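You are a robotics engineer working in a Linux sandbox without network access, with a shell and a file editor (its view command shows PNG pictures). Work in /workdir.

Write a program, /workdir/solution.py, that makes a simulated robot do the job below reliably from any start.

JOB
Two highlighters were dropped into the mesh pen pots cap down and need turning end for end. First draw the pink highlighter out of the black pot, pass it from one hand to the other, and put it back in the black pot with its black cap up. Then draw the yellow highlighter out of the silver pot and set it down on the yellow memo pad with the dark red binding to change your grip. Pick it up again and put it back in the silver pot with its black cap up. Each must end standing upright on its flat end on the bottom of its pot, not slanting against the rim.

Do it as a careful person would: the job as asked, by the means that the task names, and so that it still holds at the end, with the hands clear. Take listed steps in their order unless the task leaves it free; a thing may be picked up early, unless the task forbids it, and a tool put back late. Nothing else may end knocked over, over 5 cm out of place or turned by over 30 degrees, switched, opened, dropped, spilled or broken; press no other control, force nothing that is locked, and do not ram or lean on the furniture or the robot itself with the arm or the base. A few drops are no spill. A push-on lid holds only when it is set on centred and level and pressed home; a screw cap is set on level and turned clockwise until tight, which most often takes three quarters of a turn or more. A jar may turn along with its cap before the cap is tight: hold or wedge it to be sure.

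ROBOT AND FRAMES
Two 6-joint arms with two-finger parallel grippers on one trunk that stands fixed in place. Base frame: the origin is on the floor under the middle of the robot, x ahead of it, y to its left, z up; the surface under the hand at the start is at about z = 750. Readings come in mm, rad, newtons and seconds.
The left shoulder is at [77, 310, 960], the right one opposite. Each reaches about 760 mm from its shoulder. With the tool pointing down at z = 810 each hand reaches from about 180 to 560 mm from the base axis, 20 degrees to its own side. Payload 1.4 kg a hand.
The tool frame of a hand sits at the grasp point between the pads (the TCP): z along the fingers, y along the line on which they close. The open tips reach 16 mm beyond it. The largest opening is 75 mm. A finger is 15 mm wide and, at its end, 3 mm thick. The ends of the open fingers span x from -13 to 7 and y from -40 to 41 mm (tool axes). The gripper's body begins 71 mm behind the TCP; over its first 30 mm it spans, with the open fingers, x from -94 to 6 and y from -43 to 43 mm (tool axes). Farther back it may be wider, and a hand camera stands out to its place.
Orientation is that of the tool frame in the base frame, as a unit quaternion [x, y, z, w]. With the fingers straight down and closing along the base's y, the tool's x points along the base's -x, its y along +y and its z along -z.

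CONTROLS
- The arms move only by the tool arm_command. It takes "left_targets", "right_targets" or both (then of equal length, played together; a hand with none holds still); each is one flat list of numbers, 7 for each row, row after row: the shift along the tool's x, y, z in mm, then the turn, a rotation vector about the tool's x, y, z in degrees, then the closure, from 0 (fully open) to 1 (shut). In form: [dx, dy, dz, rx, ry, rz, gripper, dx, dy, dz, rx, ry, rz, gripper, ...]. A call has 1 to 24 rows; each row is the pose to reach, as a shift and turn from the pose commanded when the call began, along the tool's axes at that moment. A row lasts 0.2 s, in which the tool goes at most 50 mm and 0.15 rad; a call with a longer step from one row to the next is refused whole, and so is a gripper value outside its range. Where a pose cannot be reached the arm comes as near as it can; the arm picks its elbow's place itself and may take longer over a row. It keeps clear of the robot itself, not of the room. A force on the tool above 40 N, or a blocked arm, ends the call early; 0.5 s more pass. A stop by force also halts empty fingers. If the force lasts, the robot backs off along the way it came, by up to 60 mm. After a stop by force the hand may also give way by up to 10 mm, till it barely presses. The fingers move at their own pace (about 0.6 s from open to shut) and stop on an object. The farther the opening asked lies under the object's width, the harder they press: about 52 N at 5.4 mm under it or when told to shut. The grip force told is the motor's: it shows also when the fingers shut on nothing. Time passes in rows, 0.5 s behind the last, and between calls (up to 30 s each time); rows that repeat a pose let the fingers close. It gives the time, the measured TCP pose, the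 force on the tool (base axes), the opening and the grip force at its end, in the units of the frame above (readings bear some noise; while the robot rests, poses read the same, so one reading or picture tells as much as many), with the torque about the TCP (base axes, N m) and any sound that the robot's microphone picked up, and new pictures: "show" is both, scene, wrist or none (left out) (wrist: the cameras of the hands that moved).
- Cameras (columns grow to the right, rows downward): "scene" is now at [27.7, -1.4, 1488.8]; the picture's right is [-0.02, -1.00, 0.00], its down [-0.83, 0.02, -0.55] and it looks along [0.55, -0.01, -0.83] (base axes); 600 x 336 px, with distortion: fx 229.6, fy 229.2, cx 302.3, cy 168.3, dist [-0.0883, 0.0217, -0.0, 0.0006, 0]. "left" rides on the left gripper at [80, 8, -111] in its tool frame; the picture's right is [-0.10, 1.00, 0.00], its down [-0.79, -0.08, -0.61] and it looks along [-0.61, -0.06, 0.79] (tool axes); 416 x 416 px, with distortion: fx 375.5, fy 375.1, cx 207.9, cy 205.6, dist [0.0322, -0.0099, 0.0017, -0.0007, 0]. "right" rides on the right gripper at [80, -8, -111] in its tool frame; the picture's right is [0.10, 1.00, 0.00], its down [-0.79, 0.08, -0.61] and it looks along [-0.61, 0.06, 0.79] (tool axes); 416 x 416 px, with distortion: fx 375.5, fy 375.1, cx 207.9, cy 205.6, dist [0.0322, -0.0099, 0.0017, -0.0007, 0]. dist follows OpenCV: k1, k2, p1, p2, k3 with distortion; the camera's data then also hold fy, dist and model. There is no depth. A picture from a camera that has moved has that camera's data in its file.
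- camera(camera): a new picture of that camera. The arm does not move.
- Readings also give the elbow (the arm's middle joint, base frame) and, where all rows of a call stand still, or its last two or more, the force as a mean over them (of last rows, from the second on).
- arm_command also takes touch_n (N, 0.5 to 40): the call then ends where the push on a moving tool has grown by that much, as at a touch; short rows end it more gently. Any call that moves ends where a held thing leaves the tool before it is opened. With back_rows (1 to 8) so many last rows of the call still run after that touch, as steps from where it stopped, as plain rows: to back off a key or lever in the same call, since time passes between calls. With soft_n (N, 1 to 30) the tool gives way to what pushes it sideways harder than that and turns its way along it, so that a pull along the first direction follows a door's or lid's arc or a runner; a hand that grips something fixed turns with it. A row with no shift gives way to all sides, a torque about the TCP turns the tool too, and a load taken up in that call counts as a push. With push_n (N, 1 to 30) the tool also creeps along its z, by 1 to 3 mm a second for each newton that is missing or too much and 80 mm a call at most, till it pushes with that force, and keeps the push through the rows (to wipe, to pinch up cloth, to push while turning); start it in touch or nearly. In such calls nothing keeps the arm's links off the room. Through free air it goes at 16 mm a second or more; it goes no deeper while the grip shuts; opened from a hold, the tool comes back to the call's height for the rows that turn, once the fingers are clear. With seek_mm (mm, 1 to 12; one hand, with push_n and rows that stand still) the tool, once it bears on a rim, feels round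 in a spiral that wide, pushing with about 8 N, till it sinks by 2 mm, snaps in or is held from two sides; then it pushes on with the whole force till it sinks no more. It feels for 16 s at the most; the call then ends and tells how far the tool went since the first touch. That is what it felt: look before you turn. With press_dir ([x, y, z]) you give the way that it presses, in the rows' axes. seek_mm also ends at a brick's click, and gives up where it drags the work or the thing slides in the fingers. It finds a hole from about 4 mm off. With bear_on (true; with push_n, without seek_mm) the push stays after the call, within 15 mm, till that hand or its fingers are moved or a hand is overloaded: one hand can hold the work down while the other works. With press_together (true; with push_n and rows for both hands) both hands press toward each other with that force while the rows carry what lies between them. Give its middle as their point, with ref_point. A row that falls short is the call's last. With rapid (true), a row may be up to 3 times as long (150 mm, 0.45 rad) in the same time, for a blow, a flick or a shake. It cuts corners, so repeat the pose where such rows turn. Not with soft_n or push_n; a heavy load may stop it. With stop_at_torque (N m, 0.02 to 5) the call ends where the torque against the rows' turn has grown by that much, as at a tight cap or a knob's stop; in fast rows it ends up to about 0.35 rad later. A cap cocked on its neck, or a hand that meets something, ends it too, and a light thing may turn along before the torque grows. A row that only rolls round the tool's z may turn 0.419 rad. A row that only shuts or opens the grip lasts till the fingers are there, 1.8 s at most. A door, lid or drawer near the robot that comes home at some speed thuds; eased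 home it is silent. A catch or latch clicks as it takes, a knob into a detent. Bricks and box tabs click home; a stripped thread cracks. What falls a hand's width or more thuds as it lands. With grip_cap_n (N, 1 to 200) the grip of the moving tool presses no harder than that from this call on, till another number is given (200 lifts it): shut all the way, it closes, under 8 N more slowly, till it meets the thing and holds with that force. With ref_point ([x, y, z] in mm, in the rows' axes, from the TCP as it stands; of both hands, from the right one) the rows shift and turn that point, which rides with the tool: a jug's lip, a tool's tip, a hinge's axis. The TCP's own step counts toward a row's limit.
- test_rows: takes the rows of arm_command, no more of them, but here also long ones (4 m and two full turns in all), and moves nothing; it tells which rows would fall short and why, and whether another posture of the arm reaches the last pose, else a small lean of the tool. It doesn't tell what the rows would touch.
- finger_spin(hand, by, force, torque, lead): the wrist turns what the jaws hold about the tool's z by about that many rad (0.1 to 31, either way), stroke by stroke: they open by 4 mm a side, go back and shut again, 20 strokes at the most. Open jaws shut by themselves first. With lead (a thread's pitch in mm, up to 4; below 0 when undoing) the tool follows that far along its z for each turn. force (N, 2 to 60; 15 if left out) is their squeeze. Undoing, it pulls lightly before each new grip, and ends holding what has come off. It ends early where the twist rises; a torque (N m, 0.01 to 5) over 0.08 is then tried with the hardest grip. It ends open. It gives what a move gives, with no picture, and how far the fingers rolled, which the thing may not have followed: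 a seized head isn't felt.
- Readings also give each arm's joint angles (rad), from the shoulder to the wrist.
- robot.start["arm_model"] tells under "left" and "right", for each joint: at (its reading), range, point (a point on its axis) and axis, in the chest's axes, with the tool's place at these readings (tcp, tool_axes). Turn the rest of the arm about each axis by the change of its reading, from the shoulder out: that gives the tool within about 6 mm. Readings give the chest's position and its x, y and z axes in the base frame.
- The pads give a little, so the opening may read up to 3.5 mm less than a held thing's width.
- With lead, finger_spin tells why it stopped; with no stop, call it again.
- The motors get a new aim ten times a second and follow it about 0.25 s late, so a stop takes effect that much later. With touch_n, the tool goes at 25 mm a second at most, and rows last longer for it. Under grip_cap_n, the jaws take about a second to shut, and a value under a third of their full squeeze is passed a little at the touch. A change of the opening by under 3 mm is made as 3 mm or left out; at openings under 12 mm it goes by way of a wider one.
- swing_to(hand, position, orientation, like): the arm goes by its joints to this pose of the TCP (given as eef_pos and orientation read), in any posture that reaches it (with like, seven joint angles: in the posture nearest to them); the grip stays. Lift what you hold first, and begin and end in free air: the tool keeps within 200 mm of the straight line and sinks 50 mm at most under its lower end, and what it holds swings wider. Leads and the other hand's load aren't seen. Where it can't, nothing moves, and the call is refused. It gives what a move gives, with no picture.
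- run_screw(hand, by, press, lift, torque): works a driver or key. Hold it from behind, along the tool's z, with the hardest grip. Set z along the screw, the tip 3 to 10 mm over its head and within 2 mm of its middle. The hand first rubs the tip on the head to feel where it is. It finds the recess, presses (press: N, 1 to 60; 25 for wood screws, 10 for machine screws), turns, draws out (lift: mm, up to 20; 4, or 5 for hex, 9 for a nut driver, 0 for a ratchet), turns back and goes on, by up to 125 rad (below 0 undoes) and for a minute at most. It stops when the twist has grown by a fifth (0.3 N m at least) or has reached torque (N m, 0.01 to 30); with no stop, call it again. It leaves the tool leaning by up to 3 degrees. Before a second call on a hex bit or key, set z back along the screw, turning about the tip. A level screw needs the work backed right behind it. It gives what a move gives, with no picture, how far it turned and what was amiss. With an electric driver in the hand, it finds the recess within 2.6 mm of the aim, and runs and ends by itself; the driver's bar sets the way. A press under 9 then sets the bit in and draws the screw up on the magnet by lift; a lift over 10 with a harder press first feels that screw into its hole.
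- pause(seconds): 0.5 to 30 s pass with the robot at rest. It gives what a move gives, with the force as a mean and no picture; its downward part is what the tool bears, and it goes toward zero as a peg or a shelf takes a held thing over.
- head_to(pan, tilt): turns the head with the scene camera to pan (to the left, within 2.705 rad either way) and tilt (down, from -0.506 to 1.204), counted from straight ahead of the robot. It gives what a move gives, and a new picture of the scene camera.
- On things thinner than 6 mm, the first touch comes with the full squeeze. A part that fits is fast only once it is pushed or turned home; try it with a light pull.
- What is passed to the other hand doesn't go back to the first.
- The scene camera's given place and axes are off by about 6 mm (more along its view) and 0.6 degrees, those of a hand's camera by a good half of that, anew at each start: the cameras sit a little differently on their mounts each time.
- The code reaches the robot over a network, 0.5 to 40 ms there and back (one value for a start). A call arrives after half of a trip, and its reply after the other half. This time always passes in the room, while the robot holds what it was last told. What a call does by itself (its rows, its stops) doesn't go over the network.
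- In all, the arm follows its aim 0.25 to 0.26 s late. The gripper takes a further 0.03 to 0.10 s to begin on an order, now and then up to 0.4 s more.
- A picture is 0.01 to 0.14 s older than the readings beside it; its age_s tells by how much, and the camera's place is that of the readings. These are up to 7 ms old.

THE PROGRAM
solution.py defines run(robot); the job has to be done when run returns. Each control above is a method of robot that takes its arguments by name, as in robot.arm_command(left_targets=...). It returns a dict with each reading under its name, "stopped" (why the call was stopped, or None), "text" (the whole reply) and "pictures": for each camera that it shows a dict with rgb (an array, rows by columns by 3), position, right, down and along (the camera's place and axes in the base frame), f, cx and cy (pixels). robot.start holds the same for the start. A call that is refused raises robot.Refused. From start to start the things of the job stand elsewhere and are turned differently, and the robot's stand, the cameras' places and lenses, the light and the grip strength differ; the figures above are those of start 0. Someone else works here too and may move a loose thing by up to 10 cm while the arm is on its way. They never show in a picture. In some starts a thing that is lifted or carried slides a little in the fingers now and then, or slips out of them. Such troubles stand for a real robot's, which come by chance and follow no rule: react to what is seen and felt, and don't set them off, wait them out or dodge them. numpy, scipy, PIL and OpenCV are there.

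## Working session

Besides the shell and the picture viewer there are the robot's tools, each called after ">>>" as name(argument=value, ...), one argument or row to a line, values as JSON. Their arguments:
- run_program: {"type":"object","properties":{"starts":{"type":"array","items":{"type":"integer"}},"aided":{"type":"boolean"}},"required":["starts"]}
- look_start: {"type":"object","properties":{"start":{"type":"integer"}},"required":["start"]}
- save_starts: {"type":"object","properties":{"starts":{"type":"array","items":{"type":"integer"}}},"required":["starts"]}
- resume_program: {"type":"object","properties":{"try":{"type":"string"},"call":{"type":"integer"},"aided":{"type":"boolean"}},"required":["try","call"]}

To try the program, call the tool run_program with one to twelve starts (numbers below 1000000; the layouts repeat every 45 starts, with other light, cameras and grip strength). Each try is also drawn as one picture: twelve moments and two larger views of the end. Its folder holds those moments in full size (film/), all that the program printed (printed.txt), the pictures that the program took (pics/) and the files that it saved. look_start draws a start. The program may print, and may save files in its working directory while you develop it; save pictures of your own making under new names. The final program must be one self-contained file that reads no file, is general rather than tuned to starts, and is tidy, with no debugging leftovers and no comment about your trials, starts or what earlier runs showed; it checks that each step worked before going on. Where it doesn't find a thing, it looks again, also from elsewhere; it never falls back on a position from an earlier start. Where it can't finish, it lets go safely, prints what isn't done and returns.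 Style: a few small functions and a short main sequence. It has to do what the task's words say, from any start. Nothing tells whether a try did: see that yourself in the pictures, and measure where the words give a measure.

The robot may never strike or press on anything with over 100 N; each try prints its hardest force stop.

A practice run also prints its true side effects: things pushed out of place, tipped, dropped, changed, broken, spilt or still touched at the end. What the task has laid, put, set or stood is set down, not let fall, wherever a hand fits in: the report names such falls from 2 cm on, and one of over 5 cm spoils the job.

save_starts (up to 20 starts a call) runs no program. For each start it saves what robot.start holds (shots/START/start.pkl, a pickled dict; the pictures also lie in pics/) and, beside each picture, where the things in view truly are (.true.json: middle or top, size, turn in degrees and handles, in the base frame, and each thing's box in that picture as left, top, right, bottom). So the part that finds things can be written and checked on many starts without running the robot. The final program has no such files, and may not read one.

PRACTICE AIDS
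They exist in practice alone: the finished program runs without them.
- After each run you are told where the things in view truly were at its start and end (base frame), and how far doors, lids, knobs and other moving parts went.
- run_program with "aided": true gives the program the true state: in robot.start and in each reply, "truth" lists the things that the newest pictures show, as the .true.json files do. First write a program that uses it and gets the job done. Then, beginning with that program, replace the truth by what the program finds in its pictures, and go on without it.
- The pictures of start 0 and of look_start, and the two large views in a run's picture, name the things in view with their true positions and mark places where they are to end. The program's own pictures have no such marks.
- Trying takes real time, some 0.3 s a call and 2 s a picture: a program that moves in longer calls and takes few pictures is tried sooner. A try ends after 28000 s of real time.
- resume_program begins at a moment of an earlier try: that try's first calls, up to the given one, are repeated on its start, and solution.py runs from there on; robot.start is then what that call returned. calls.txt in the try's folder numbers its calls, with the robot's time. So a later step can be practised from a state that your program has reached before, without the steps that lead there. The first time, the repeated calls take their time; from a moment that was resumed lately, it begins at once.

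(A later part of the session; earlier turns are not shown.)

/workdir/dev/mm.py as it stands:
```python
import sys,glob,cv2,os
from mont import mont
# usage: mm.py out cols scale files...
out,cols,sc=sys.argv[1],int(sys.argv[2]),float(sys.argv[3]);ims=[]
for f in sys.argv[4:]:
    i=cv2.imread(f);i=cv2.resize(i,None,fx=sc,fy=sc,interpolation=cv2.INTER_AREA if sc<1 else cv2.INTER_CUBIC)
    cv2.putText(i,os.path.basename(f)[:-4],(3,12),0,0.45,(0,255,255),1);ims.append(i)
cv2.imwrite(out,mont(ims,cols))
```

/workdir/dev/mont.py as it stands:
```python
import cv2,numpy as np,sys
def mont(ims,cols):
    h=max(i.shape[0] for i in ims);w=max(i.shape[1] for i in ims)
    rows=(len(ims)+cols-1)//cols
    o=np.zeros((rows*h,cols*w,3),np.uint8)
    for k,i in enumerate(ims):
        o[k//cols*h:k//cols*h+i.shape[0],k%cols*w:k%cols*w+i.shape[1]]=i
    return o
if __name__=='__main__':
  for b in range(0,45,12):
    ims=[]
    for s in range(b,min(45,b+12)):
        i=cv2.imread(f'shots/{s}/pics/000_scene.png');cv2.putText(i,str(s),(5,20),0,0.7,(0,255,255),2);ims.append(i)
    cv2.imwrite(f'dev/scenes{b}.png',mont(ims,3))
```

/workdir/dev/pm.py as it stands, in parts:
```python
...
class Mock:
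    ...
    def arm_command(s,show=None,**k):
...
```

View /workdir/dev/z.png

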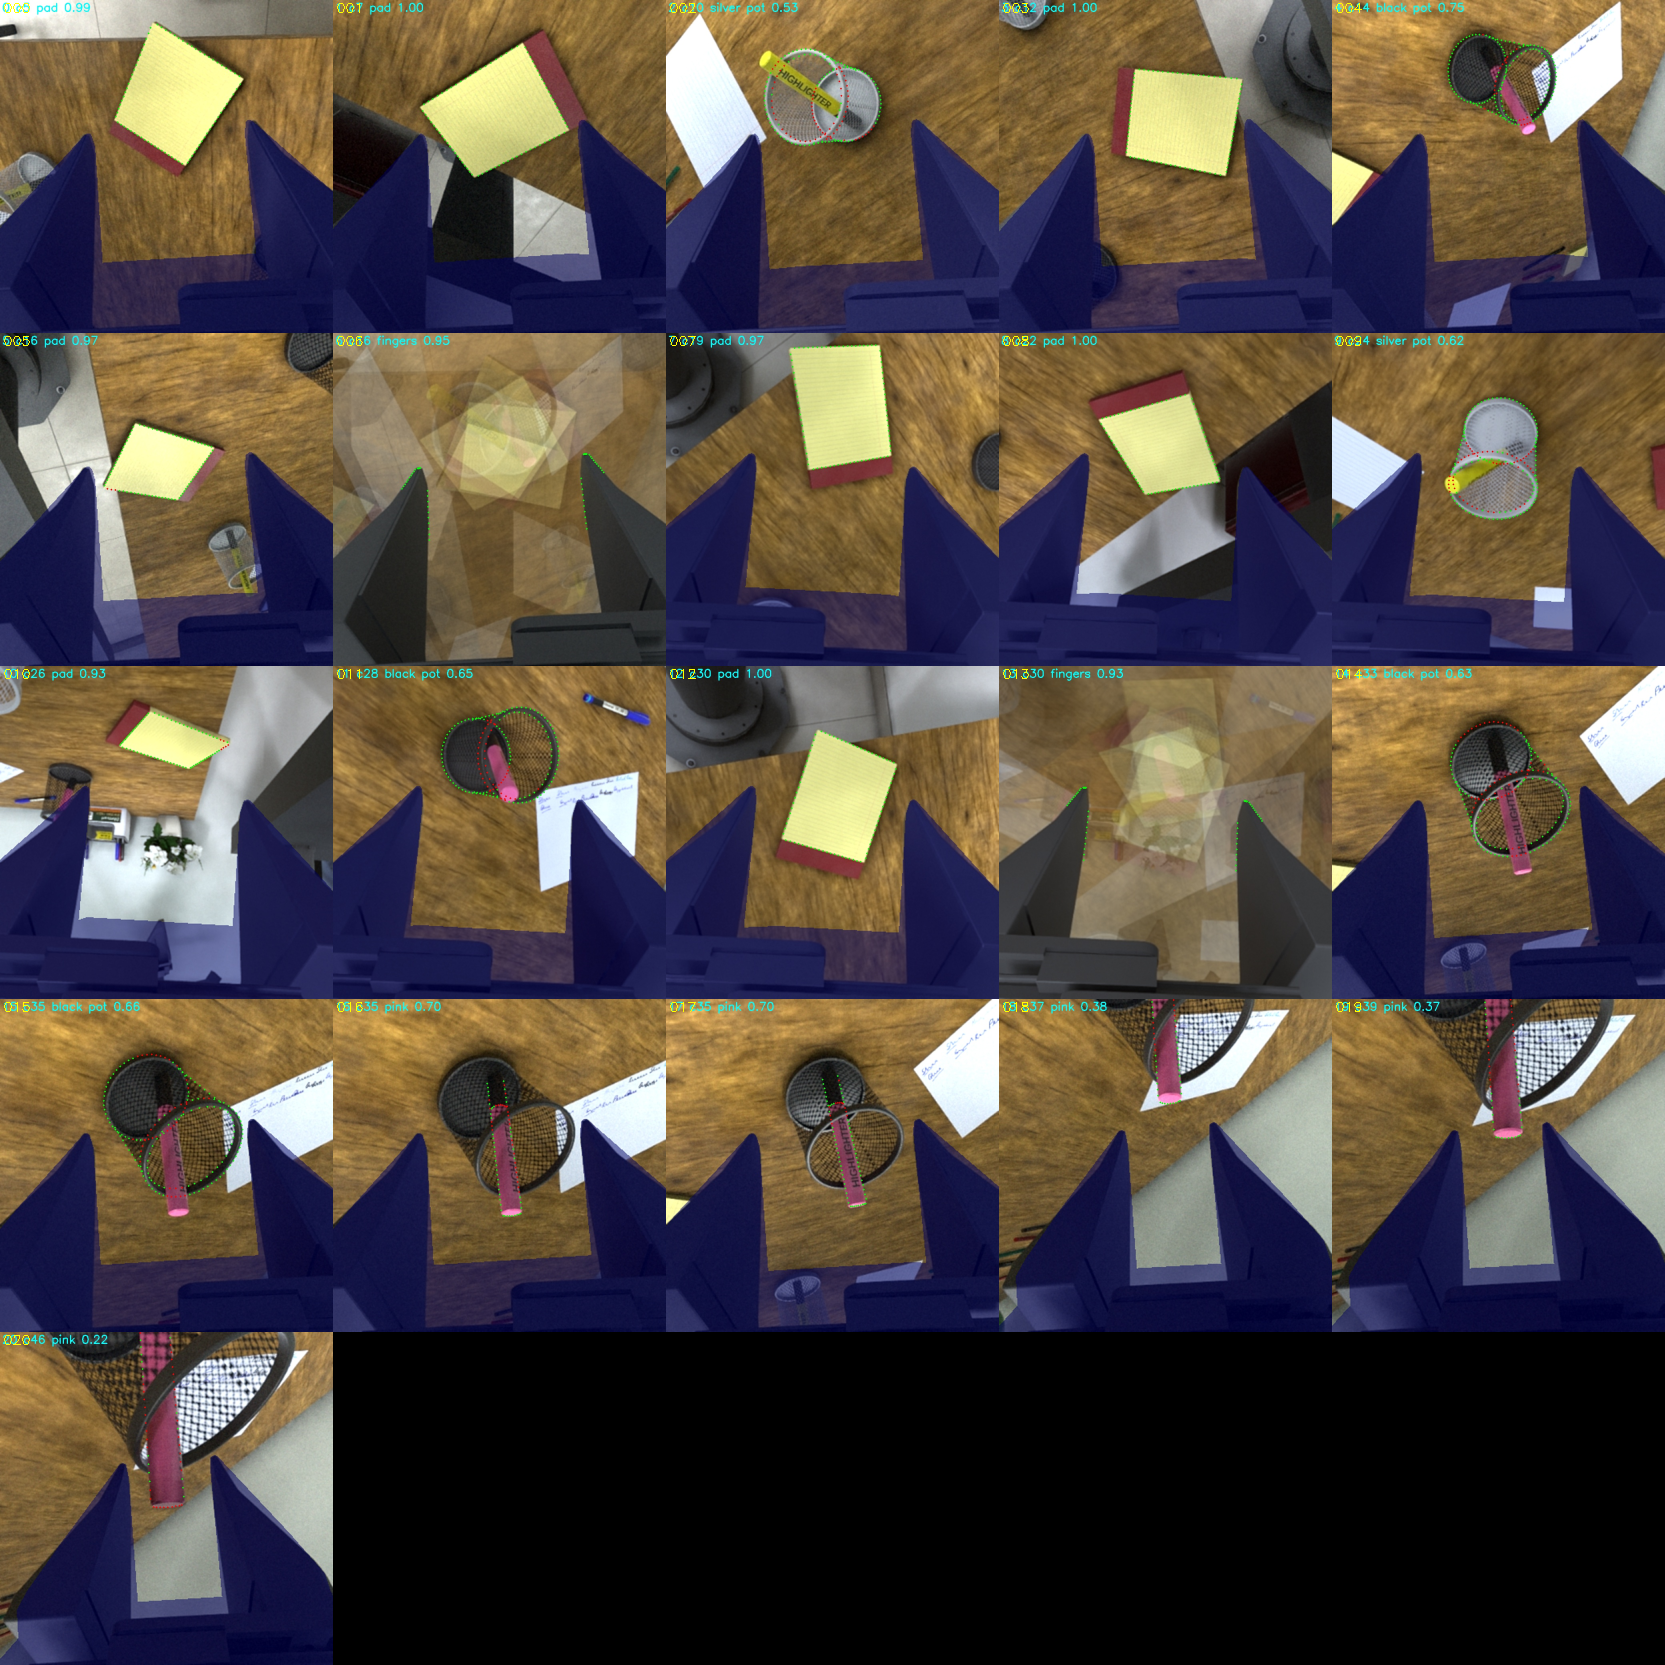

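```bash
cd /workdir/dev; ls ../runs/009_start11/film; tail -12 ../runs/009_start11/calls.txt | cut -c1-200; python3 - <<'E'
import pickle,numpy as np
np.set_printoptions(precision=1,suppress=True,linewidth=200)
L,C=pickle.load(open('../runs/009_start11/log.pkl','rb'))
for n,k,r in L[38:]:
    print(np.reshape(k['left_targets'],(-1,7))[-1],r['left_eef_pos'],r['left_force'],r['left_finger_gap'])
print(np.reshape(L[-1][1]['left_targets'],(-1,7)));print(L[-1][2]['text'])
E
python3 mm.py z.png 2 1.3 $(ls ../runs/009_start11/film/*.png | tail -4)
```

```text
00_0s.png
01_5s.png
02_21s.png
03_30s.png
04_36s.png
05_43s.png
06_59s.png
07_66s.png
08_72s.png
09_78s.png
10_90s.png
11_90s.png
39 78.5 s arm_command
40 79.9 s arm_command
41 80.8 s arm_command
42 81.7 s arm_command
43 82.7 s arm_command
44 83.6 s arm_command
45 84.5 s arm_command
46 85.2 s arm_command
47 86.3 s arm_command
48 87.2 s arm_command
49 88.3 s arm_command
50 90.4 s arm_command
[ 0.   0.   0.   0.   0.  -0.   0.5] [487.4, 204.4, 878.6] [-2.8, -0.1, 1.0] 40.0
[ 0.5  2.3 31.2 -0.  -0.3  0.   0.5] [508.0, 212.5, 857.6] [-4.1, 0.4, 0.7] 40.0
[-0.5  2.   0.3 -0.7  0.1 -0.   0.5] [509.4, 213.2, 857.5] [-3.7, 0.5, -0.1] 40.0
[-0.7 -4.9 -1.2  0.9 -0.  -0.3  0.5] [509.1, 210.5, 857.4] [-3.2, 2.3, 0.9] 40.0
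[ 1.4  5.4  0.9 -0.8  0.4  0.1  0.5] [510.2, 213.0, 858.1] [-3.0, 0.5, 0.1] 40.0
[-0.3 -4.9 -0.6  0.8 -0.2  0.3  0.5] [509.9, 211.0, 857.9] [-2.9, 1.9, -0.4] 40.0
[ 0.3  6.2 -1.8 -1.  -0.2 -0.6  0.5] [510.8, 213.4, 858.8] [1.3, -0.8, -0.7] 40.0
[ 0.   0.   0.   0.   0.  -0.   0.5] [510.8, 213.4, 858.8] [1.3, -0.6, -0.4] 40.0
[-1.9 -4.2  3.1  0.9  0.3 -0.2  0.5] [512.6, 211.0, 859.7] [-3.0, 2.3, 0.1] 40.0
[ 3.  -1.2 -0.3 -0.5  0.5  0.4  0.5] [512.2, 211.1, 858.2] [-1.6, 0.8, 2.2] 40.0
[ 0.  0.  0.  0. -0. -0.  1.] [512.3, 211.4, 858.1] [-3.2, 2.2, -0.2] 13.7
[-68.3  42.7 -95.3  -0.8  -1.   -0.6   1. ] [508.4, 190.3, 967.5] [-0.2, 0.8, -1.9] 13.4
[[-12.    7.4 -10.7  -0.8  -1.   -0.6   1. ]
 [-21.4  13.3 -24.8  -0.8  -1.   -0.6   1. ]
 [-30.8  19.2 -38.9  -0.8  -1.   -0.6   1. ]
 [-40.2  25.  -53.   -0.8  -1.   -0.6   1. ]
 [-49.6  30.9 -67.1  -0.8  -1.   -0.6   1. ]
 [-59.   36.8 -81.2  -0.8  -1.   -0.6   1. ]
 [-68.3  42.7 -95.3  -0.8  -1.   -0.6   1. ]
 [-68.3  42.7 -95.3  -0.8  -1.   -0.6   1. ]]
t: 90.4
left_eef_pos: [508.4, 190.3, 967.5]
left_orientation: [0.23, 0.901, 0.196, 0.312]
left_force: [-0.2, 0.8, -1.9]
left_moment: [-0.04, -0.03, -0.07]
left_finger_gap: 13.4
left_grasp_force: 50.8
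left_joint angles: [0.426, 0.37, 0.0, 1.585, 0.579, 2.049, -0.227]
left_elbow: [165.0, 252.2, 1205.9]
right_eef_pos: [326.7, -384.0, 1042.4]
right_orientation: [-0.009, 0.986, -0.004, 0.164]
right_force: [2.8, -0.7, 1.1]
right_moment: [0.02, 0.02, -0.02]
right_finger_gap: 75.0
right_grasp_force: 0.0
right_joint angles: [-0.312, -0.079, 0.0, 1.644, 1.257, 1.477, -0.316]
right_elbow: [60.0, -299.9, 1223.1]
left joints allow a turn about the tool's z of: [1.745, -2.269]
chest position: [0.0, 0.1, 960.2]
chest axes: [[1.0, 0.0, 0.0], [0.0, 1.0, 0.0], [0.0, 0.0, 1.0]]
head pan, tilt: [0.099, 0.998]
```

View /workdir/dev/z.png

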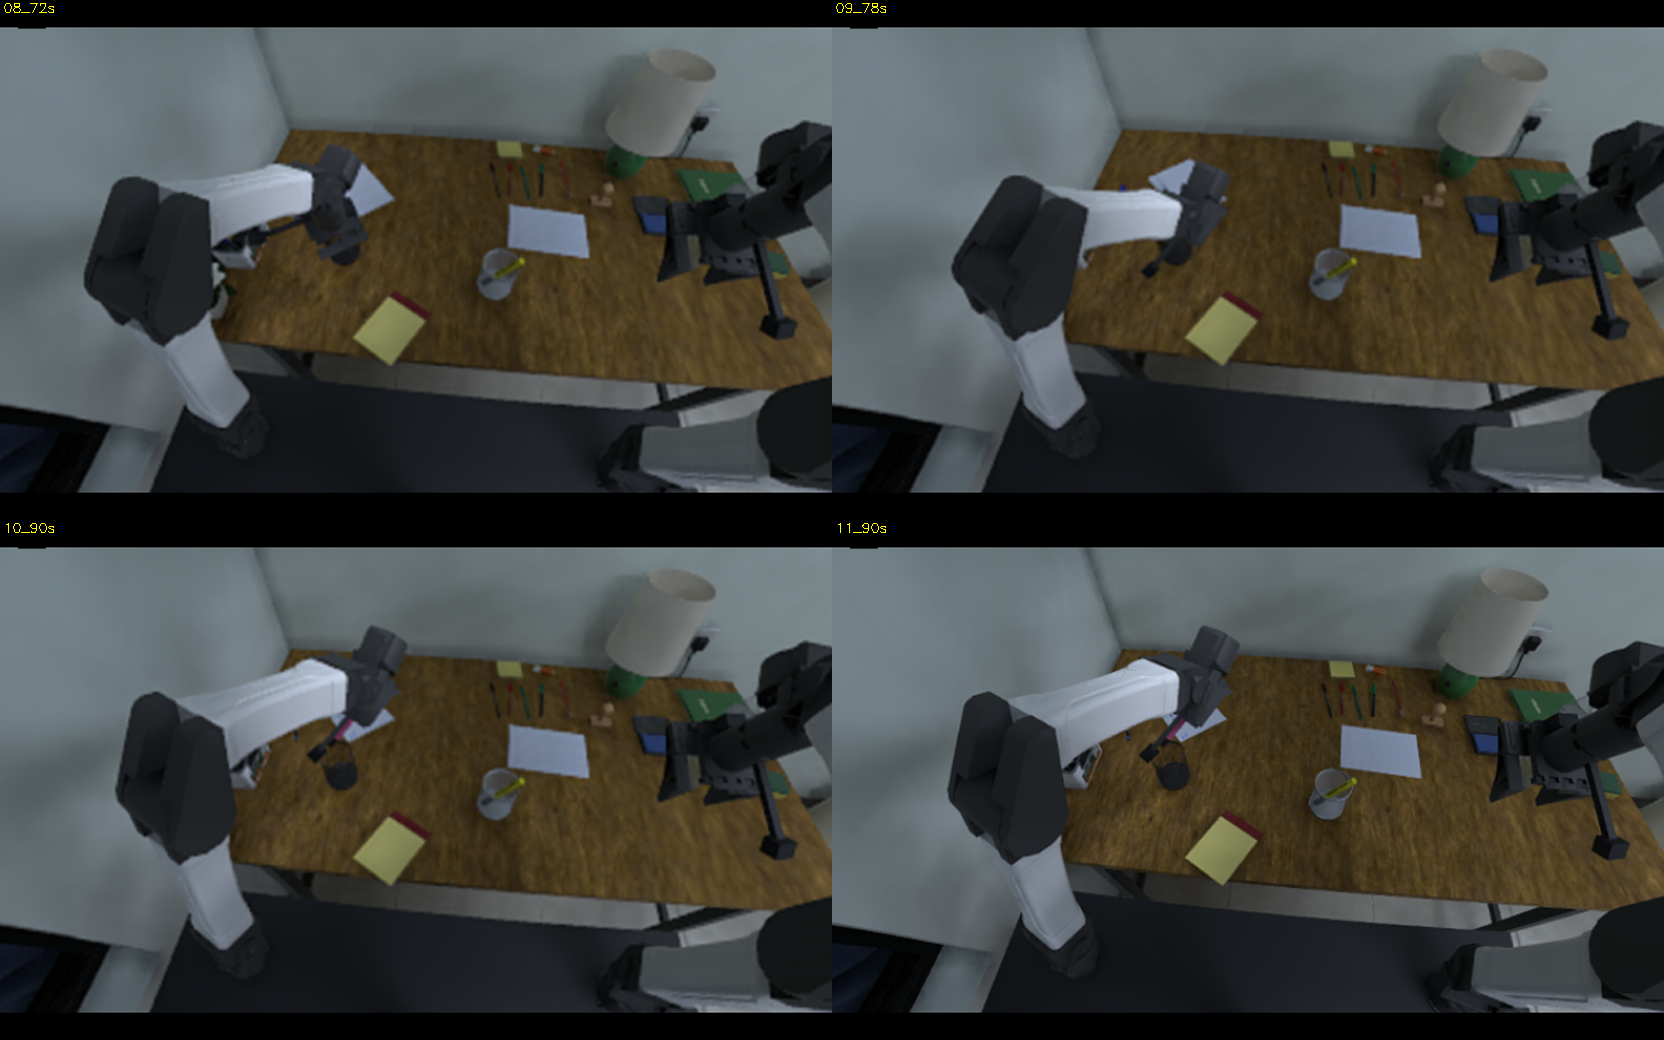

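```bash
cd /workdir; cat > solution.py <<'E'
import numpy as np
def show(r,tag):
    print(tag,r['left_eef_pos'],r['left_finger_gap'],[(t['name'][-3:],t.get('centre') or t.get('top'),t['yaw'],t.get('tilt')) for t in r['truth'] if t['name'] in('highlighter','pen pot') and (t.get('centre') or t.get('top'))[1]>100])
def run(robot):
    show(robot.arm_command(left_targets=[0,0,0,0,0,0,1]*2,show='wrist'),'grip')
    show(robot.arm_command(left_targets=[-12,7.4,-10.7,-.8,-1,-.6,1],show='wrist'),'up')
    for k in range(2): show(robot.arm_command(left_targets=[-9.4,5.9,-14.1,0,0,0,1],show='wrist'),'up')
E
```

```text
(no output)
```

>>> resume_program(
  try="009_start11",
  call=48,
  aided=true,
)

```text
start 11: the program ran to its end; ended at 90 s after 4 calls; force stops 0; side effects: highlighter pink is still touched; picture: runs/010_start11/film.png
truly, at the start (base frame, mm): highlighter middle [510.0, 238.0, 816.0], turned 171.0 degrees; pen pot top [511.0, 247.0, 754.0], turned 171.0 degrees; highlighter middle [450.0, -138.0, 815.0], turned -169.0 degrees; memo pad middle [322.0, 98.0, 754.0], turned -120.0 degrees; artificial flower bunch middle [307.0, 511.0, 852.0], turned 4.0 degrees; marker cap middle [442.0, 515.0, 862.0], turned 83.0 degrees; flower pot middle [323.0, 528.0, 781.0], turned 4.0 degrees; marker cap middle [456.0, 515.0, 862.0], turned 90.0 degrees; marker cap middle [453.0, 557.0, 861.0], turned 180.0 degrees; pen pot middle [450.0, -130.0, 799.0], turned 0.0 degrees; highlighter cap middle [450.0, -113.0, 773.0], turned -169.0 degrees; black-capped marker middle [443.0, 496.0, 814.0], turned 83.0 degrees; blue-capped marker middle [456.0, 496.0, 814.0], turned 90.0 degrees; red-capped marker middle [454.0, 538.0, 814.0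], turned 180.0 degrees; ballpoint cap middle [541.0, 459.0, 865.0], turned 90.0 degrees; ballpoint cap middle [541.0, 495.0, 862.0], turned 89.0 degrees
truly, at the end (base frame, mm): highlighter middle [505.0, 236.0, 857.0], turned 173.0 degrees; pen pot top [498.0, 252.0, 754.0], turned -173.0 degrees; highlighter middle [450.0, -138.0, 815.0], turned -169.0 degrees; memo pad middle [322.0, 98.0, 754.0], turned -120.0 degrees; pen pot middle [498.0, 252.0, 799.0], turned -173.0 degrees; scribbled sheet middle [738.0, 271.0, 750.0], its own corners [[705.0, 147.0, 750.0], [865.0, 282.0, 750.0], [770.0, 395.0, 751.0], [610.0, 260.0, 750.0]], 100% lying open; pen stand middle [500.0, 509.0, 791.0], turned 0.0 degrees; pen pot middle [450.0, -130.0, 799.0], turned 0.0 degrees; ruled sheet middle [635.0, -280.0, 750.0], its own corners [[569.0, -170.0, 750.0], [554.0, -380.0, 750.0], [701.0, -390.0, 750.0], [716.0, -180.0, 750.0]], 100% lying open; tumbler middle [575.0, -650.0, 795.0], turned 0.0 degrees
grip [512.3, 211.4, 858.0] 13.7 [('ter', [508.0, 243.0, 817.0], 173.0, 146), ('pot', [503.0, 250.0, 800.0], -175.0, 2)]
up [509.4, 212.1, 859.7] 13.4 [('ter', [504.0, 244.0, 818.0], 174.0, 146), ('pot', [500.0, 253.0, 756.0], -172.0, None), ('pot', [499.0, 251.0, 801.0], -172.0, 2)]
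up [511.0, 207.5, 881.5] 13.4 [('ter', [506.0, 239.0, 840.0], 173.0, 146), ('pot', [498.0, 252.0, 754.0], -173.0, None), ('pot', [498.0, 252.0, 799.0], -173.0, 0)]
up [509.6, 204.9, 898.5] 13.4 [('ter', [505.0, 236.0, 857.0], 173.0, 146), ('pot', [498.0, 252.0, 754.0], -173.0, None), ('pot', [498.0, 252.0, 799.0], -173.0, 0)]
```

```bash
cd /workdir; ls; ls dev dev/src runs; wc -l dev/src/*; cat dev/build.sh; cat dev/wrap.py
```

```text
dev
pics
runs
shots
solution.py
start0
dev:
__pycache__
build.sh
cal.pkl
cam.py
col.py
core.py
f1.py
g.py
kin.py
kin0.py
l0.png
mm.py
mock.py
mont.py
mv.py
pm.py
pm2.py
pm3.py
potdata.pkl
r0.png
scenes0.png
scenes12.png
scenes24.png
scenes36.png
src
summ.py
summ.txt
summ2.py
t1.py
t2.py
t3.py
t4.py
t5.py
t6.py
v1.py
v2.py
v3.py
v4.py
v5.py
v6.py
vis.py
wrap.py
z.png

dev/src:
a_geometry.py
b_vision.py
c_arms.py
d_desk.py
e_looking.py
f_steps.py
g_main.py

runs:
002_start1
005_start0
006_start0
007_start16
007_start27
007_start42
007_start7
008_start16
008_start27
008_start7
009_start1
009_start11
010_start11
   98 dev/src/a_geometry.py
  234 dev/src/b_vision.py
  165 dev/src/c_arms.py
  133 dev/src/d_desk.py
  221 dev/src/e_looking.py
  254 dev/src/f_steps.py
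   47 dev/src/g_main.py
 1152 total
cat /workdir/dev/src/*.py > /workdir/dev/core.py
"development wrapper: logs replies, prints a trace and saves overlays"
import sys,os,pickle,time,traceback
import core
from core import *
from mont import mont
np.set_printoptions(precision=1,suppress=True,linewidth=200)
LOG=[];SHOTS=[];STATE={'t':0,'n':0};TR=None
def note(*a):
    TR.write(f"[{STATE['n']} {STATE['t']:.0f}s] "+' '.join(str(x) for x in a)+'\n');TR.flush()
class Proxy:
    def __init__(s,r): s.r=r;s.start=r.start;s.Refused=r.Refused
    def __getattr__(s,n):
        def f(**k):
            r=getattr(s.r,n)(**k);STATE['t']=r.get('t',STATE['t']);STATE['n']+=1
            LOG.append((n,k,{a:b for a,b in r.items() if a not in('pictures','arm_model')}))
            if r.get('stopped'): note('STOPPED',r['text'][:300])
            return r
        return f
def pen(T): return f'mid{pen_point(T)} ax{T[:3,2]*100} tilt {np.degrees(np.arccos(T[2,2].clip(-1,1))):.1f}'
def overlay(v,name,pose,label):
    S=2 if v.image.shape[1]<500 else 1.38
    im=(v.image*1.25).clip(0,255).astype(np.uint8)[...,::-1].copy();im[v.hidden>0]=im[v.hidden>0]//2+np.uint8([50,0,0])
    im=cv2.resize(im,None,fx=S,fy=S,interpolation=cv2.INTER_CUBIC)
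    if pose is not None:
        P,px,n,w=trace(v,name,pose,2)
        for a,ww in zip(v.project(apply(pose,P)),w): cv2.circle(im,tuple(((a+.5)*S).clip(-9,3000).astype(int)),2,(0,255,0) if ww>.5 else(0,0,255),-1)
    k=len(SHOTS);cv2.putText(im,f'{k} c{STATE["n"]} {label}',(5,28),0,.95,(255,255,0),2);SHOTS.append(1);cv2.imwrite(f'ov/{k:03d}.jpg',im)
CASES=[]
def hook(obj,name,after=None,before=None):
    f=getattr(obj,name)
    def g(*a,**k):
        if before: before(*a,**k)
        r=f(*a,**k)
        if after: after(r,*a,**k)
        return r
    setattr(obj,name,g)
def pack(v): return (v.lens,v.pose.copy(),v.image[0,0]*0+v.image.sum((0,1))/np.maximum(v.lens['rgb'].sum((0,1)),1),np.packbits(v.hidden))
def a_fit(r,views,name,pose,*a):
    note(' fit',len(SHOTS),name,f'share {r[1]:.2f} moved',between(pose,r[0])*[1,1,1,57.3,57.3,57.3],pen(r[0]) if name in POT_OF else r[0][:3,3])
    CASES.append(dict(k=len(SHOTS),name=name,views=[pack(v) for v in views],pose=pose,args=a,out=r))
    for v in views: overlay(v,name,r[0],f'{name} {r[1]:.2f}')
def a_match(r,views,name,poses,least):
    sc=scores(views,name,poses).max() if len(poses) else 0
    note(' match',name,f'{sc:.2f}','' if r is not None else 'NONE')
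    if r is None:
        CASES.append(dict(k=len(SHOTS),name=name,views=[pack(v) for v in views],pose=None))
        overlay(views[0],name,None,f'NO {name} {sc:.2f}')
def a_cheap(r,cost,what):
    if what!='take the pen' and (what!='get a view' or np.asarray(cost)[r]>9): note(' plan',what,f'{np.asarray(cost)[r]:.1f}',[int(x) for x in r])
def a_glide(r,arm,tool,pace=20,tolerance=3):
    note(' glide',arm.name,'miss',between(arm.pose(),tool)*[1,1,1,57.3,57.3,57.3],"tol",tolerance,'at',tool[:3,3])
def ang(h): 
    f=h[:3,2]*(-1 if by_cap(h) else 1);e=pen_point(h,PEN_LENGTH*by_cap(h))
    return f'alpha {np.degrees(np.arctan2(f[0],f[2])):.1f} skew {f[1]*57.3:.1f} end {e} {"cap" if by_cap(h) else "flat"}'
def install():
    hook(core,'fit',a_fit);hook(core,'best_match',a_match);hook(core,'cheapest',a_cheap);hook(Arm,'glide',a_glide)
    hook(Arm,'grip',lambda r,arm,o:note(' grip',arm.name,o,'gap',arm.gap))
    hook(core,'watch_held',lambda r,h,n,l:note(' held',h.name,ang(h.held)))
    hook(core,'close_on',before=lambda d,arm,p,g,o:note('CLOSE_ON',arm.name,ang(g),pen(p)))
    hook(core,'survey',lambda r,d:note('CAL',*[f'{a.name} {a.errors[:7]/DEG} {a.errors[7:10]} {a.errors[10:]/DEG}' for a in d.arms],{n:T[:3,3].round(1).tolist() for n,T in d.things.items()}))
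    for n in('pick','hand_over','put','locate','carry_pot','recover','turn_over'):
        hook(core,n,before=lambda *a,n=n:note(n.upper(),*[x if isinstance(x,str) else x.name for x in a if isinstance(x,(str,Arm))]))
    def say(*a): note('PRINT',*a);print(f"[{STATE['n']}]",*a)
    core.print=say
def run(robot,main=None):
    global TR
    os.makedirs('ov',exist_ok=True);TR=open('trace.txt','w');install();t=time.process_time()
    try: (main or core.run)(Proxy(robot))
    except Exception: note(traceback.format_exc());print(traceback.format_exc()[-600:])
    finally:
        note('cpu',time.process_time()-t);pickle.dump((LOG,CASES),open('log.pkl','wb'))
```

```bash
cd /workdir/dev/src; cat a_geometry.py b_vision.py
```

```text
"""Turn two highlighters end for end in their pen pots.

The hand cameras first calibrate both arms on the pad and the pots. Each highlighter is then
taken through its steps one at a time, and every step starts from what is seen and felt.
Lengths are in mm and angles in rad; poses are 4x4 matrices, or arrays of them, in the base frame.
"""
import cv2
import numpy as np
from scipy.spatial.distance import cdist
from scipy.spatial.transform import Rotation

X, Y, Z = np.eye(3)
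DEG = np.pi / 180
TABLE = 750.0
PAD_HALF, PAD_TOP, BINDING = np.array([52.5, 74.0]), 8.0, 22.2  # the binding lies along +y
POT_FLOOR, POT_RIM, POT_WALL, POT_RADIUS = 4.0, 98.0, 38.0, 41.0
PEN_LENGTH, PEN_BARREL, PEN_RADIUS = 128.5, 92.5, 7.5  # z runs from the flat end to the cap
POT_OF = {"pink": "black pot", "yellow": "silver pot"}


class Setback(Exception):
    """A step did not work."""


# ---------------------------------------------------------------- geometry

def norm(v):
    return np.linalg.norm(v, axis=-1)


def unit(v):
    return v / np.maximum(norm(v), 1e-9)[..., None]


def along(amount, axis):
    return np.asarray(amount, float)[..., None] * axis


def circle(n):
    angle = np.arange(n) * 2 * np.pi / n
    return along(np.cos(angle), X) + along(np.sin(angle), Y)


def grid(*axes):
    return np.stack(np.meshgrid(*axes, indexing="ij"), -1).reshape(-1, len(axes)).astype(float)


def rigid(shift=(0, 0, 0), turn=(0, 0, 0)):
    """Poses from shifts and rotation vectors."""
    shift, turn = np.broadcast_arrays(shift, turn)
    pose = np.zeros(shift.shape[:-1] + (4, 4))
    rotation = Rotation.from_rotvec(np.array(turn, float).reshape(-1, 3)).as_matrix()
    pose[..., :3, :3] = rotation.reshape(shift.shape[:-1] + (3, 3))
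    pose[..., :3, 3], pose[..., 3, 3] = shift, 1
    return pose


def spins(n):
    return rigid(turn=along(np.arange(n) * 2 * np.pi / n, Z))


def frame(origin, z, near_x=(0.8, 0.6, 0.01)):
    """Poses from an origin and a z axis, with x as near as it can be to near_x."""
    origin, z, near_x = np.broadcast_arrays(origin, unit(z), near_x)
    y = unit(np.cross(z, near_x))
    pose = rigid(origin)
    pose[..., :3, :3] = np.stack([np.cross(y, z), y, z], -1)
    return pose


def inverse(pose):
    return np.linalg.inv(pose)


def apply(pose, points):
    return points @ pose[..., :3, :3].swapaxes(-1, -2) + pose[..., None, :3, 3]


def between(a, b):
    """Shift and rotation vector that lead from a to b, in the axes of a."""
    step = inverse(a) @ b
    return np.concatenate([step[..., :3, 3], Rotation.from_matrix(step[..., :3, :3]).as_rotvec()], -1)


def pen_point(pen, distance=PEN_LENGTH / 2):
    return pen[..., :3, 3] + distance * pen[..., :3, 2]


def minimise(misfit, x, sigma, outlier, steps=3):
    """Gauss-Newton with a Cauchy loss, and a Gaussian prior around zero."""
    for _ in range(steps):
        r = misfit(x)
        jacobian = np.stack([misfit(x + dx) - r for dx in np.diag(sigma * 1e-3)], 1) * 1e3
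        weighted = jacobian.T / (1 + (r / outlier) ** 2)
        x = x - sigma * np.linalg.solve(weighted @ jacobian + np.eye(len(x)), weighted @ r + x / sigma)
    return x



# ---------------------------------------------------------------- vision

WOOD = np.float32([100, 78, 42])
# For each surface: a feature of (r, g, b) that rises across its edge, from outside to inside.
EDGE = {
    "pink": lambda r, g, b: np.clip(np.minimum(r - g, 0.3 * r + 0.7 * b - g), 0, 60),
    "yellow": lambda r, g, b: np.clip(g - 1.4 * b - 0.2 * r, 0, 60) + np.clip(g - 0.62 * r - 0.38 * b, 0, 25),
    "dark": lambda r, g, b: -np.maximum(r, g).clip(None, 90),
    "pad": lambda r, g, b: g / 2,
    "black pot": lambda r, g, b: -np.clip(np.maximum(r - b, 0.8 * (g - 110)), -25, 90),
    "silver pot": lambda r, g, b: -np.clip(r - b, -25, 90),
}
# For each surface: margins by which (r, g, b), as shares of their sum s, pass for its colour.
COLOUR = {
    "pink": lambda r, g, b, s: [(r - g - 0.07) / 0.05, (b - g - 0.04) / 0.03, (s - 70) / 40],
    "yellow": lambda r, g, b, s: [(g - 0.62 * r - 0.38 * b - 0.07) / 0.06, (1.3 * r - g) / 0.03, (s - 100) / 40],
    "dark": lambda r, g, b, s: [(150 - s) / 50],
    "pad": lambda r, g, b, s: [(0.29 - b) / 0.02, (b - 0.16) / 0.02, (g - 0.9 * r) / 0.02, (s - 260) / 50],
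    "binding": lambda r, g, b, s: [(r - g - 0.08) / 0.04, (b - 0.8 * g) / 0.03],
    "black pot": lambda r, g, b, s: [(b - 0.26) / 0.05, (230 - s) / 60],
    "silver pot": lambda r, g, b, s: [(b - 0.27) / 0.05, (s - 180) / 50, (640 - s) / 60],
}
STAR = unit(grid(*[[-1, 0, 1]] * 3))


def camera_pose(picture):
    return frame(picture["position"], np.array(picture["along"], float), picture["right"])


def wood_colours(rgb):
    """A sample of the pixels that show the desk: the reddest of the brown and yellow ones."""
    pixels = cv2.blur(rgb, (5, 5))[::6, ::6].reshape(-1, 3) + np.float32(1)
    r, g, b = pixels.T
    warm = pixels[(r > 1.4 * b) & (g > 1.25 * b) & (r > 25)]
    redness = warm[:, 0] / warm[:, 1]
    return warm[redness > 0.9 * np.percentile(np.r_[redness, 1], 80)]


class Camera:
    """Balances the colours of one camera's pictures on the wood that it has seen so far."""

    def __init__(self):
        self.wood, self.views = WOOD[None], []

    def view(self, picture, pose):
        self.wood = np.r_[self.wood, wood_colours(picture["rgb"])]
        self.views.append(View(picture, pose, picture["rgb"] * (WOOD / np.median(self.wood, 0))))
        return self.views[-1]


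class View:
    """A colour-balanced image, with its lens and the pose that it was taken from."""

    def __init__(self, lens, pose, image):
        self.lens, self.pose, self.image = lens, pose, image.astype(np.float32)
        self.hidden = np.zeros(image.shape[:2], np.uint8)

    def project(self, points):
        local = (points - self.pose[:3, 3]) @ self.pose[:3, :3]
        depth = np.maximum(local[..., 2], 1)
        x, y = local[..., 0] / depth, local[..., 1] / depth
        k1, k2, p1, p2, k3 = self.lens["dist"]
        rr = np.minimum(x * x + y * y, 3)
        k = 1 + rr * (k1 + rr * (k2 + rr * k3))
        u = x * k + 2 * p1 * x * y + p2 * (rr + 2 * x * x)
        v = y * k + 2 * p2 * x * y + p1 * (rr + 2 * y * y)
        return np.stack([self.lens["f"] * u + self.lens["cx"], self.lens["fy"] * v + self.lens["cy"]], -1)

    def hide(self, centres, radii):
        """Mark the hull of these spheres as covered."""
        points = (centres[:, None] + radii[:, None, None] * STAR).reshape(-1, 3)
        points = points[(points - self.pose[:3, 3]) @ self.pose[:3, 2] > 20]
        if len(points):
            cv2.fillConvexPoly(self.hidden, cv2.convexHull(self.project(points).round().astype(np.int32)), 1)

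    def read(self, plane, pixels):
        """Values at the pixels; NaN outside the picture and where it is covered."""
        plane = np.where(self.hidden, np.float32(np.nan), plane)
        parts = np.array_split(pixels.astype(np.float32), len(pixels) // 30000 + 1)
        return np.vstack([cv2.remap(plane, part, None, cv2.INTER_LINEAR, borderValue=np.nan) for part in parts])

    def likeness(self, colour, points):
        """How well the colour at the points fits, from -1 to 1; NaN where they are not seen."""
        soft = cv2.GaussianBlur(self.image, (0, 0), self.lens["f"] / 300)
        total = soft.sum(-1) + 1
        margin = np.min(COLOUR[colour](*cv2.split(soft / total[..., None]), total), 0)
        return self.read(cv2.GaussianBlur(margin.clip(-1, 1), (0, 0), 1), self.project(points))

    def edges(self, surface, points, outward, reach):
        """The strongest edge within reach of each outline point: pixel, normal and weight."""
        pixel = self.project(points)
        tangent = unit(self.project(points + 0.5 * unit(np.cross(outward, points - self.pose[:3, 3]))) - pixel)
        normal = tangent[:, ::-1] * [1, -1]
        normal *= np.sign(np.sum((self.project(points + 0.5 * outward) - pixel) * normal, 1))[:, None]
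        steps = np.arange(-reach - 1, reach + 1.1, 0.5)
        plane = cv2.GaussianBlur(EDGE[surface](*cv2.split(self.image)), (0, 0), 0.7)
        line = pixel[:, None] + steps[:, None] * normal[:, None]
        profile = np.mean([self.read(plane, line + k * tangent[:, None]) for k in range(-2, 3)], 0)
        drop, steps = np.nan_to_num(profile[:, :-2] - profile[:, 2:]), steps[1:-1]
        best = np.argmax(drop * np.exp(-0.5 * (steps / reach) ** 2), 1).clip(1, len(steps) - 2)
        a, b, c = (drop[np.arange(len(best)), best + k] for k in (-1, 0, 1))
        offset = steps[best] + np.clip(0.25 * (a - c) / np.minimum(a - 2 * b + c, -1e-6), -0.5, 0.5)
        return pixel + offset[:, None] * normal, normal, np.clip((b - 2) / 8, 0, 1)


# Outlines are lists of (points, outward directions) in a thing's axes, as seen from an eye.

def silhouette(points, tangent, outward, eye):
    normal = unit(np.cross(tangent, points - eye))
    return points, normal * np.sign(np.sum(normal * outward, -1))[:, None]


def band(eye, radius, height, half_width, half_height, n, sense=1):
    radial = circle(n)
    points, normal = silhouette(radius * radial + height * Z, np.cross(Z, radial), sense * radial, eye)
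    across = np.tanh(4 * np.sum(normal * radial, 1))[:, None] * radial
    return points + half_width * across + along(half_height * np.tanh(4 * normal[:, 2]), Z), normal


def flanks(eye, radius, heights):
    angles = np.arctan2(eye[1], eye[0]) + np.arccos(radius / max(norm(eye[:2]), radius)) * np.array([-1, 1])
    sides = along(np.cos(angles), X) + along(np.sin(angles), Y)
    return [(radius * side + along(heights, Z), np.tile(side, (len(heights), 1))) for side in sides]


def pen_end(eye, height, sense, facing):
    """The near (facing 1) or far (facing -1) half of a circle round the pen."""
    radial = apply(frame((0, 0, 0), Z, facing * eye), circle(24)[np.arange(-4, 5)])
    return silhouette(PEN_RADIUS * radial + height * Z, np.cross(Z, radial), sense * Z, eye)


def pot_outline(eye):
    return [band(eye, 39.4, 92.6, 1.65, 3.15, 60), band(eye, 39.4, 92.6, 1.65, 3.15, 40, -1),
            band(eye, 40.0, 4.2, 1.3, 4.2, 60)] + flanks(eye, 39.7, np.linspace(15, 82, 10))


def pad_outline(eye):
    corners = np.c_[[[1, 1], [-1, 1], [-1, -1], [1, -1]] * PAD_HALF, [PAD_TOP] * 4]
    corners[:2, 1] -= BINDING
    return [silhouette(np.linspace(a, b, 22)[1:-1], b - a, np.cross(b - a, Z), eye)
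            for a, b in zip(corners, np.roll(corners, -1, 0))]


def barrel_outline(eye):
    return flanks(eye, PEN_RADIUS, np.linspace(3, PEN_BARREL - 3, 22)) + [
        pen_end(eye, 0, -1, np.sign(eye[2])), pen_end(eye, PEN_BARREL, 1, 1)]


def cap_outline(eye):
    return flanks(eye, PEN_RADIUS, np.linspace(PEN_BARREL + 3, PEN_LENGTH - 5, 7))


def finger_outline(eye):
    lines = (([6.2, 40.5, 13], [6.2, 43, -2], Y), ([-5.8, 37.5, 12], [-22.8, 37.5, -5], -Y),
             ([6.2, 38.3, 14], [6.2, 39.7, 14], Z))
    return [silhouette(np.linspace(a, b, 10) * mirror, np.subtract(b, a) * mirror, outward * mirror, eye)
            for a, b, outward in lines for mirror in ([1, 1, 1], [1, -1, 1])]


OUTLINES = {"pad": {"pad": pad_outline}, "fingers": {"dark": finger_outline},
            **{pot: {pot: pot_outline} for pot in POT_OF.values()},
            **{pen: {pen: barrel_outline, "dark": cap_outline} for pen in POT_OF}}


def trace(view, name, pose, reach):
    """A thing's outline points, with the pixel, normal and weight of the edge found near each."""
    parts = []
    for surface, outline in OUTLINES[name].items():
        points, outward = map(np.vstack, zip(*outline((inverse(pose) @ view.pose)[:3, 3])))
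        parts.append((points, *view.edges(surface, apply(pose, points), outward @ pose[:3, :3].T, reach)))
    return [np.concatenate(column) for column in zip(*parts)]


def fit(views, name, pose, axes, shift, turn, reaches=(8, 5, 3, 2, 2)):
    """Move a pose until its outline lies on the edges; also gives the share of it that then does.

    It shifts and turns in the given axes by about the given amounts. The result holds for the
    first view: the others may be a little out of place, and edges may look a little wide.
    """
    sigma = np.r_[shift * np.ones(3), turn * np.ones(3), np.tile([1.5, 1.5, 1.5, 0.15], len(views))]
    sigma[6:9] = 1e-3
    x, local = np.zeros(len(sigma)), inverse(axes) @ pose

    def seen(x, k):
        return rigid(x[6 + 4 * k:9 + 4 * k]) @ axes @ rigid(x[:3], x[3:6]) @ local

    def gaps(x):
        return np.concatenate([np.sum((views[k].project(apply(seen(x, k), points)) - pixel) * normal, 1) + x[9 + 4 * k]
                               for k, (points, pixel, normal, _) in enumerate(traces)])

    for reach in reaches:
        traces = [trace(view, name, seen(x, k), reach) for k, view in enumerate(views)]
        weight = np.concatenate([entry[-1] for entry in traces])
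        x = minimise(lambda x: weight * gaps(x), x, sigma, reach / 4)
    return seen(x, 0), np.mean(weight * (abs(gaps(x)) < 1))


def probes(name):
    """Points in a thing's axes, each set with a colour and how much it counts for or against.

    The x axis of a round thing faces the camera.
    """
    if name in POT_OF:
        barrel = np.linspace(4, 88, 12)
        return [(name, along(barrel, Z), 0.5), (name, grid([0], [-12, 12], barrel[::2]), -0.35),
                (name, along([-12, 104], Z), -0.15), ("dark", along([102, 112, 122], Z), 0.1)]
    if name == "pad":
        around = np.r_[grid([-62, 62], [-60, -10, 40], [0]), grid([-40, 0, 40], [-84, 62], [0])]
        return [("pad", grid([-44, 0, 44], [-66, -10, 44], [PAD_TOP]), 0.35), ("pad", around, -0.45),
                ("binding", grid([-42, 0, 42], [63], [PAD_TOP]), 0.2)]
    half = circle(24)[np.arange(-6, 7)]
    around = np.r_[49 * half, -49 * half + 96 * Z, grid([0], [-49, 49], [25, 50, 75])]
    return [(name, 39.4 * circle(32) + 92.6 * Z, 0.25), (name, np.r_[34 * circle(12), 18 * circle(6)] + 4 * Z, 0.25),
            (name, around, -0.5)]


def scores(views, name, poses):
    """How well the colours in the views fit each pose: 1 at best, 0 for an even surface."""
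    total = 0
    for view in views:
        origins = poses[:, :3, 3]
        facing = poses if name == "pad" else frame(origins, poses[:, :3, 2], view.pose[:3, 3] - origins)
        for colour, points, weight in probes(name):
            total = total + weight * np.nan_to_num(view.likeness(colour, apply(facing, points))).mean(1)
    return total / len(views)


def showing(view, colour, points):
    """The points that show this colour, 400 at most."""
    likeness = np.nan_to_num(view.likeness(colour, points[:, None])[:, 0])
    points = points[likeness > max(0.5 * likeness.max(), 0)]
    return points[::len(points) // 400 + 1]
```

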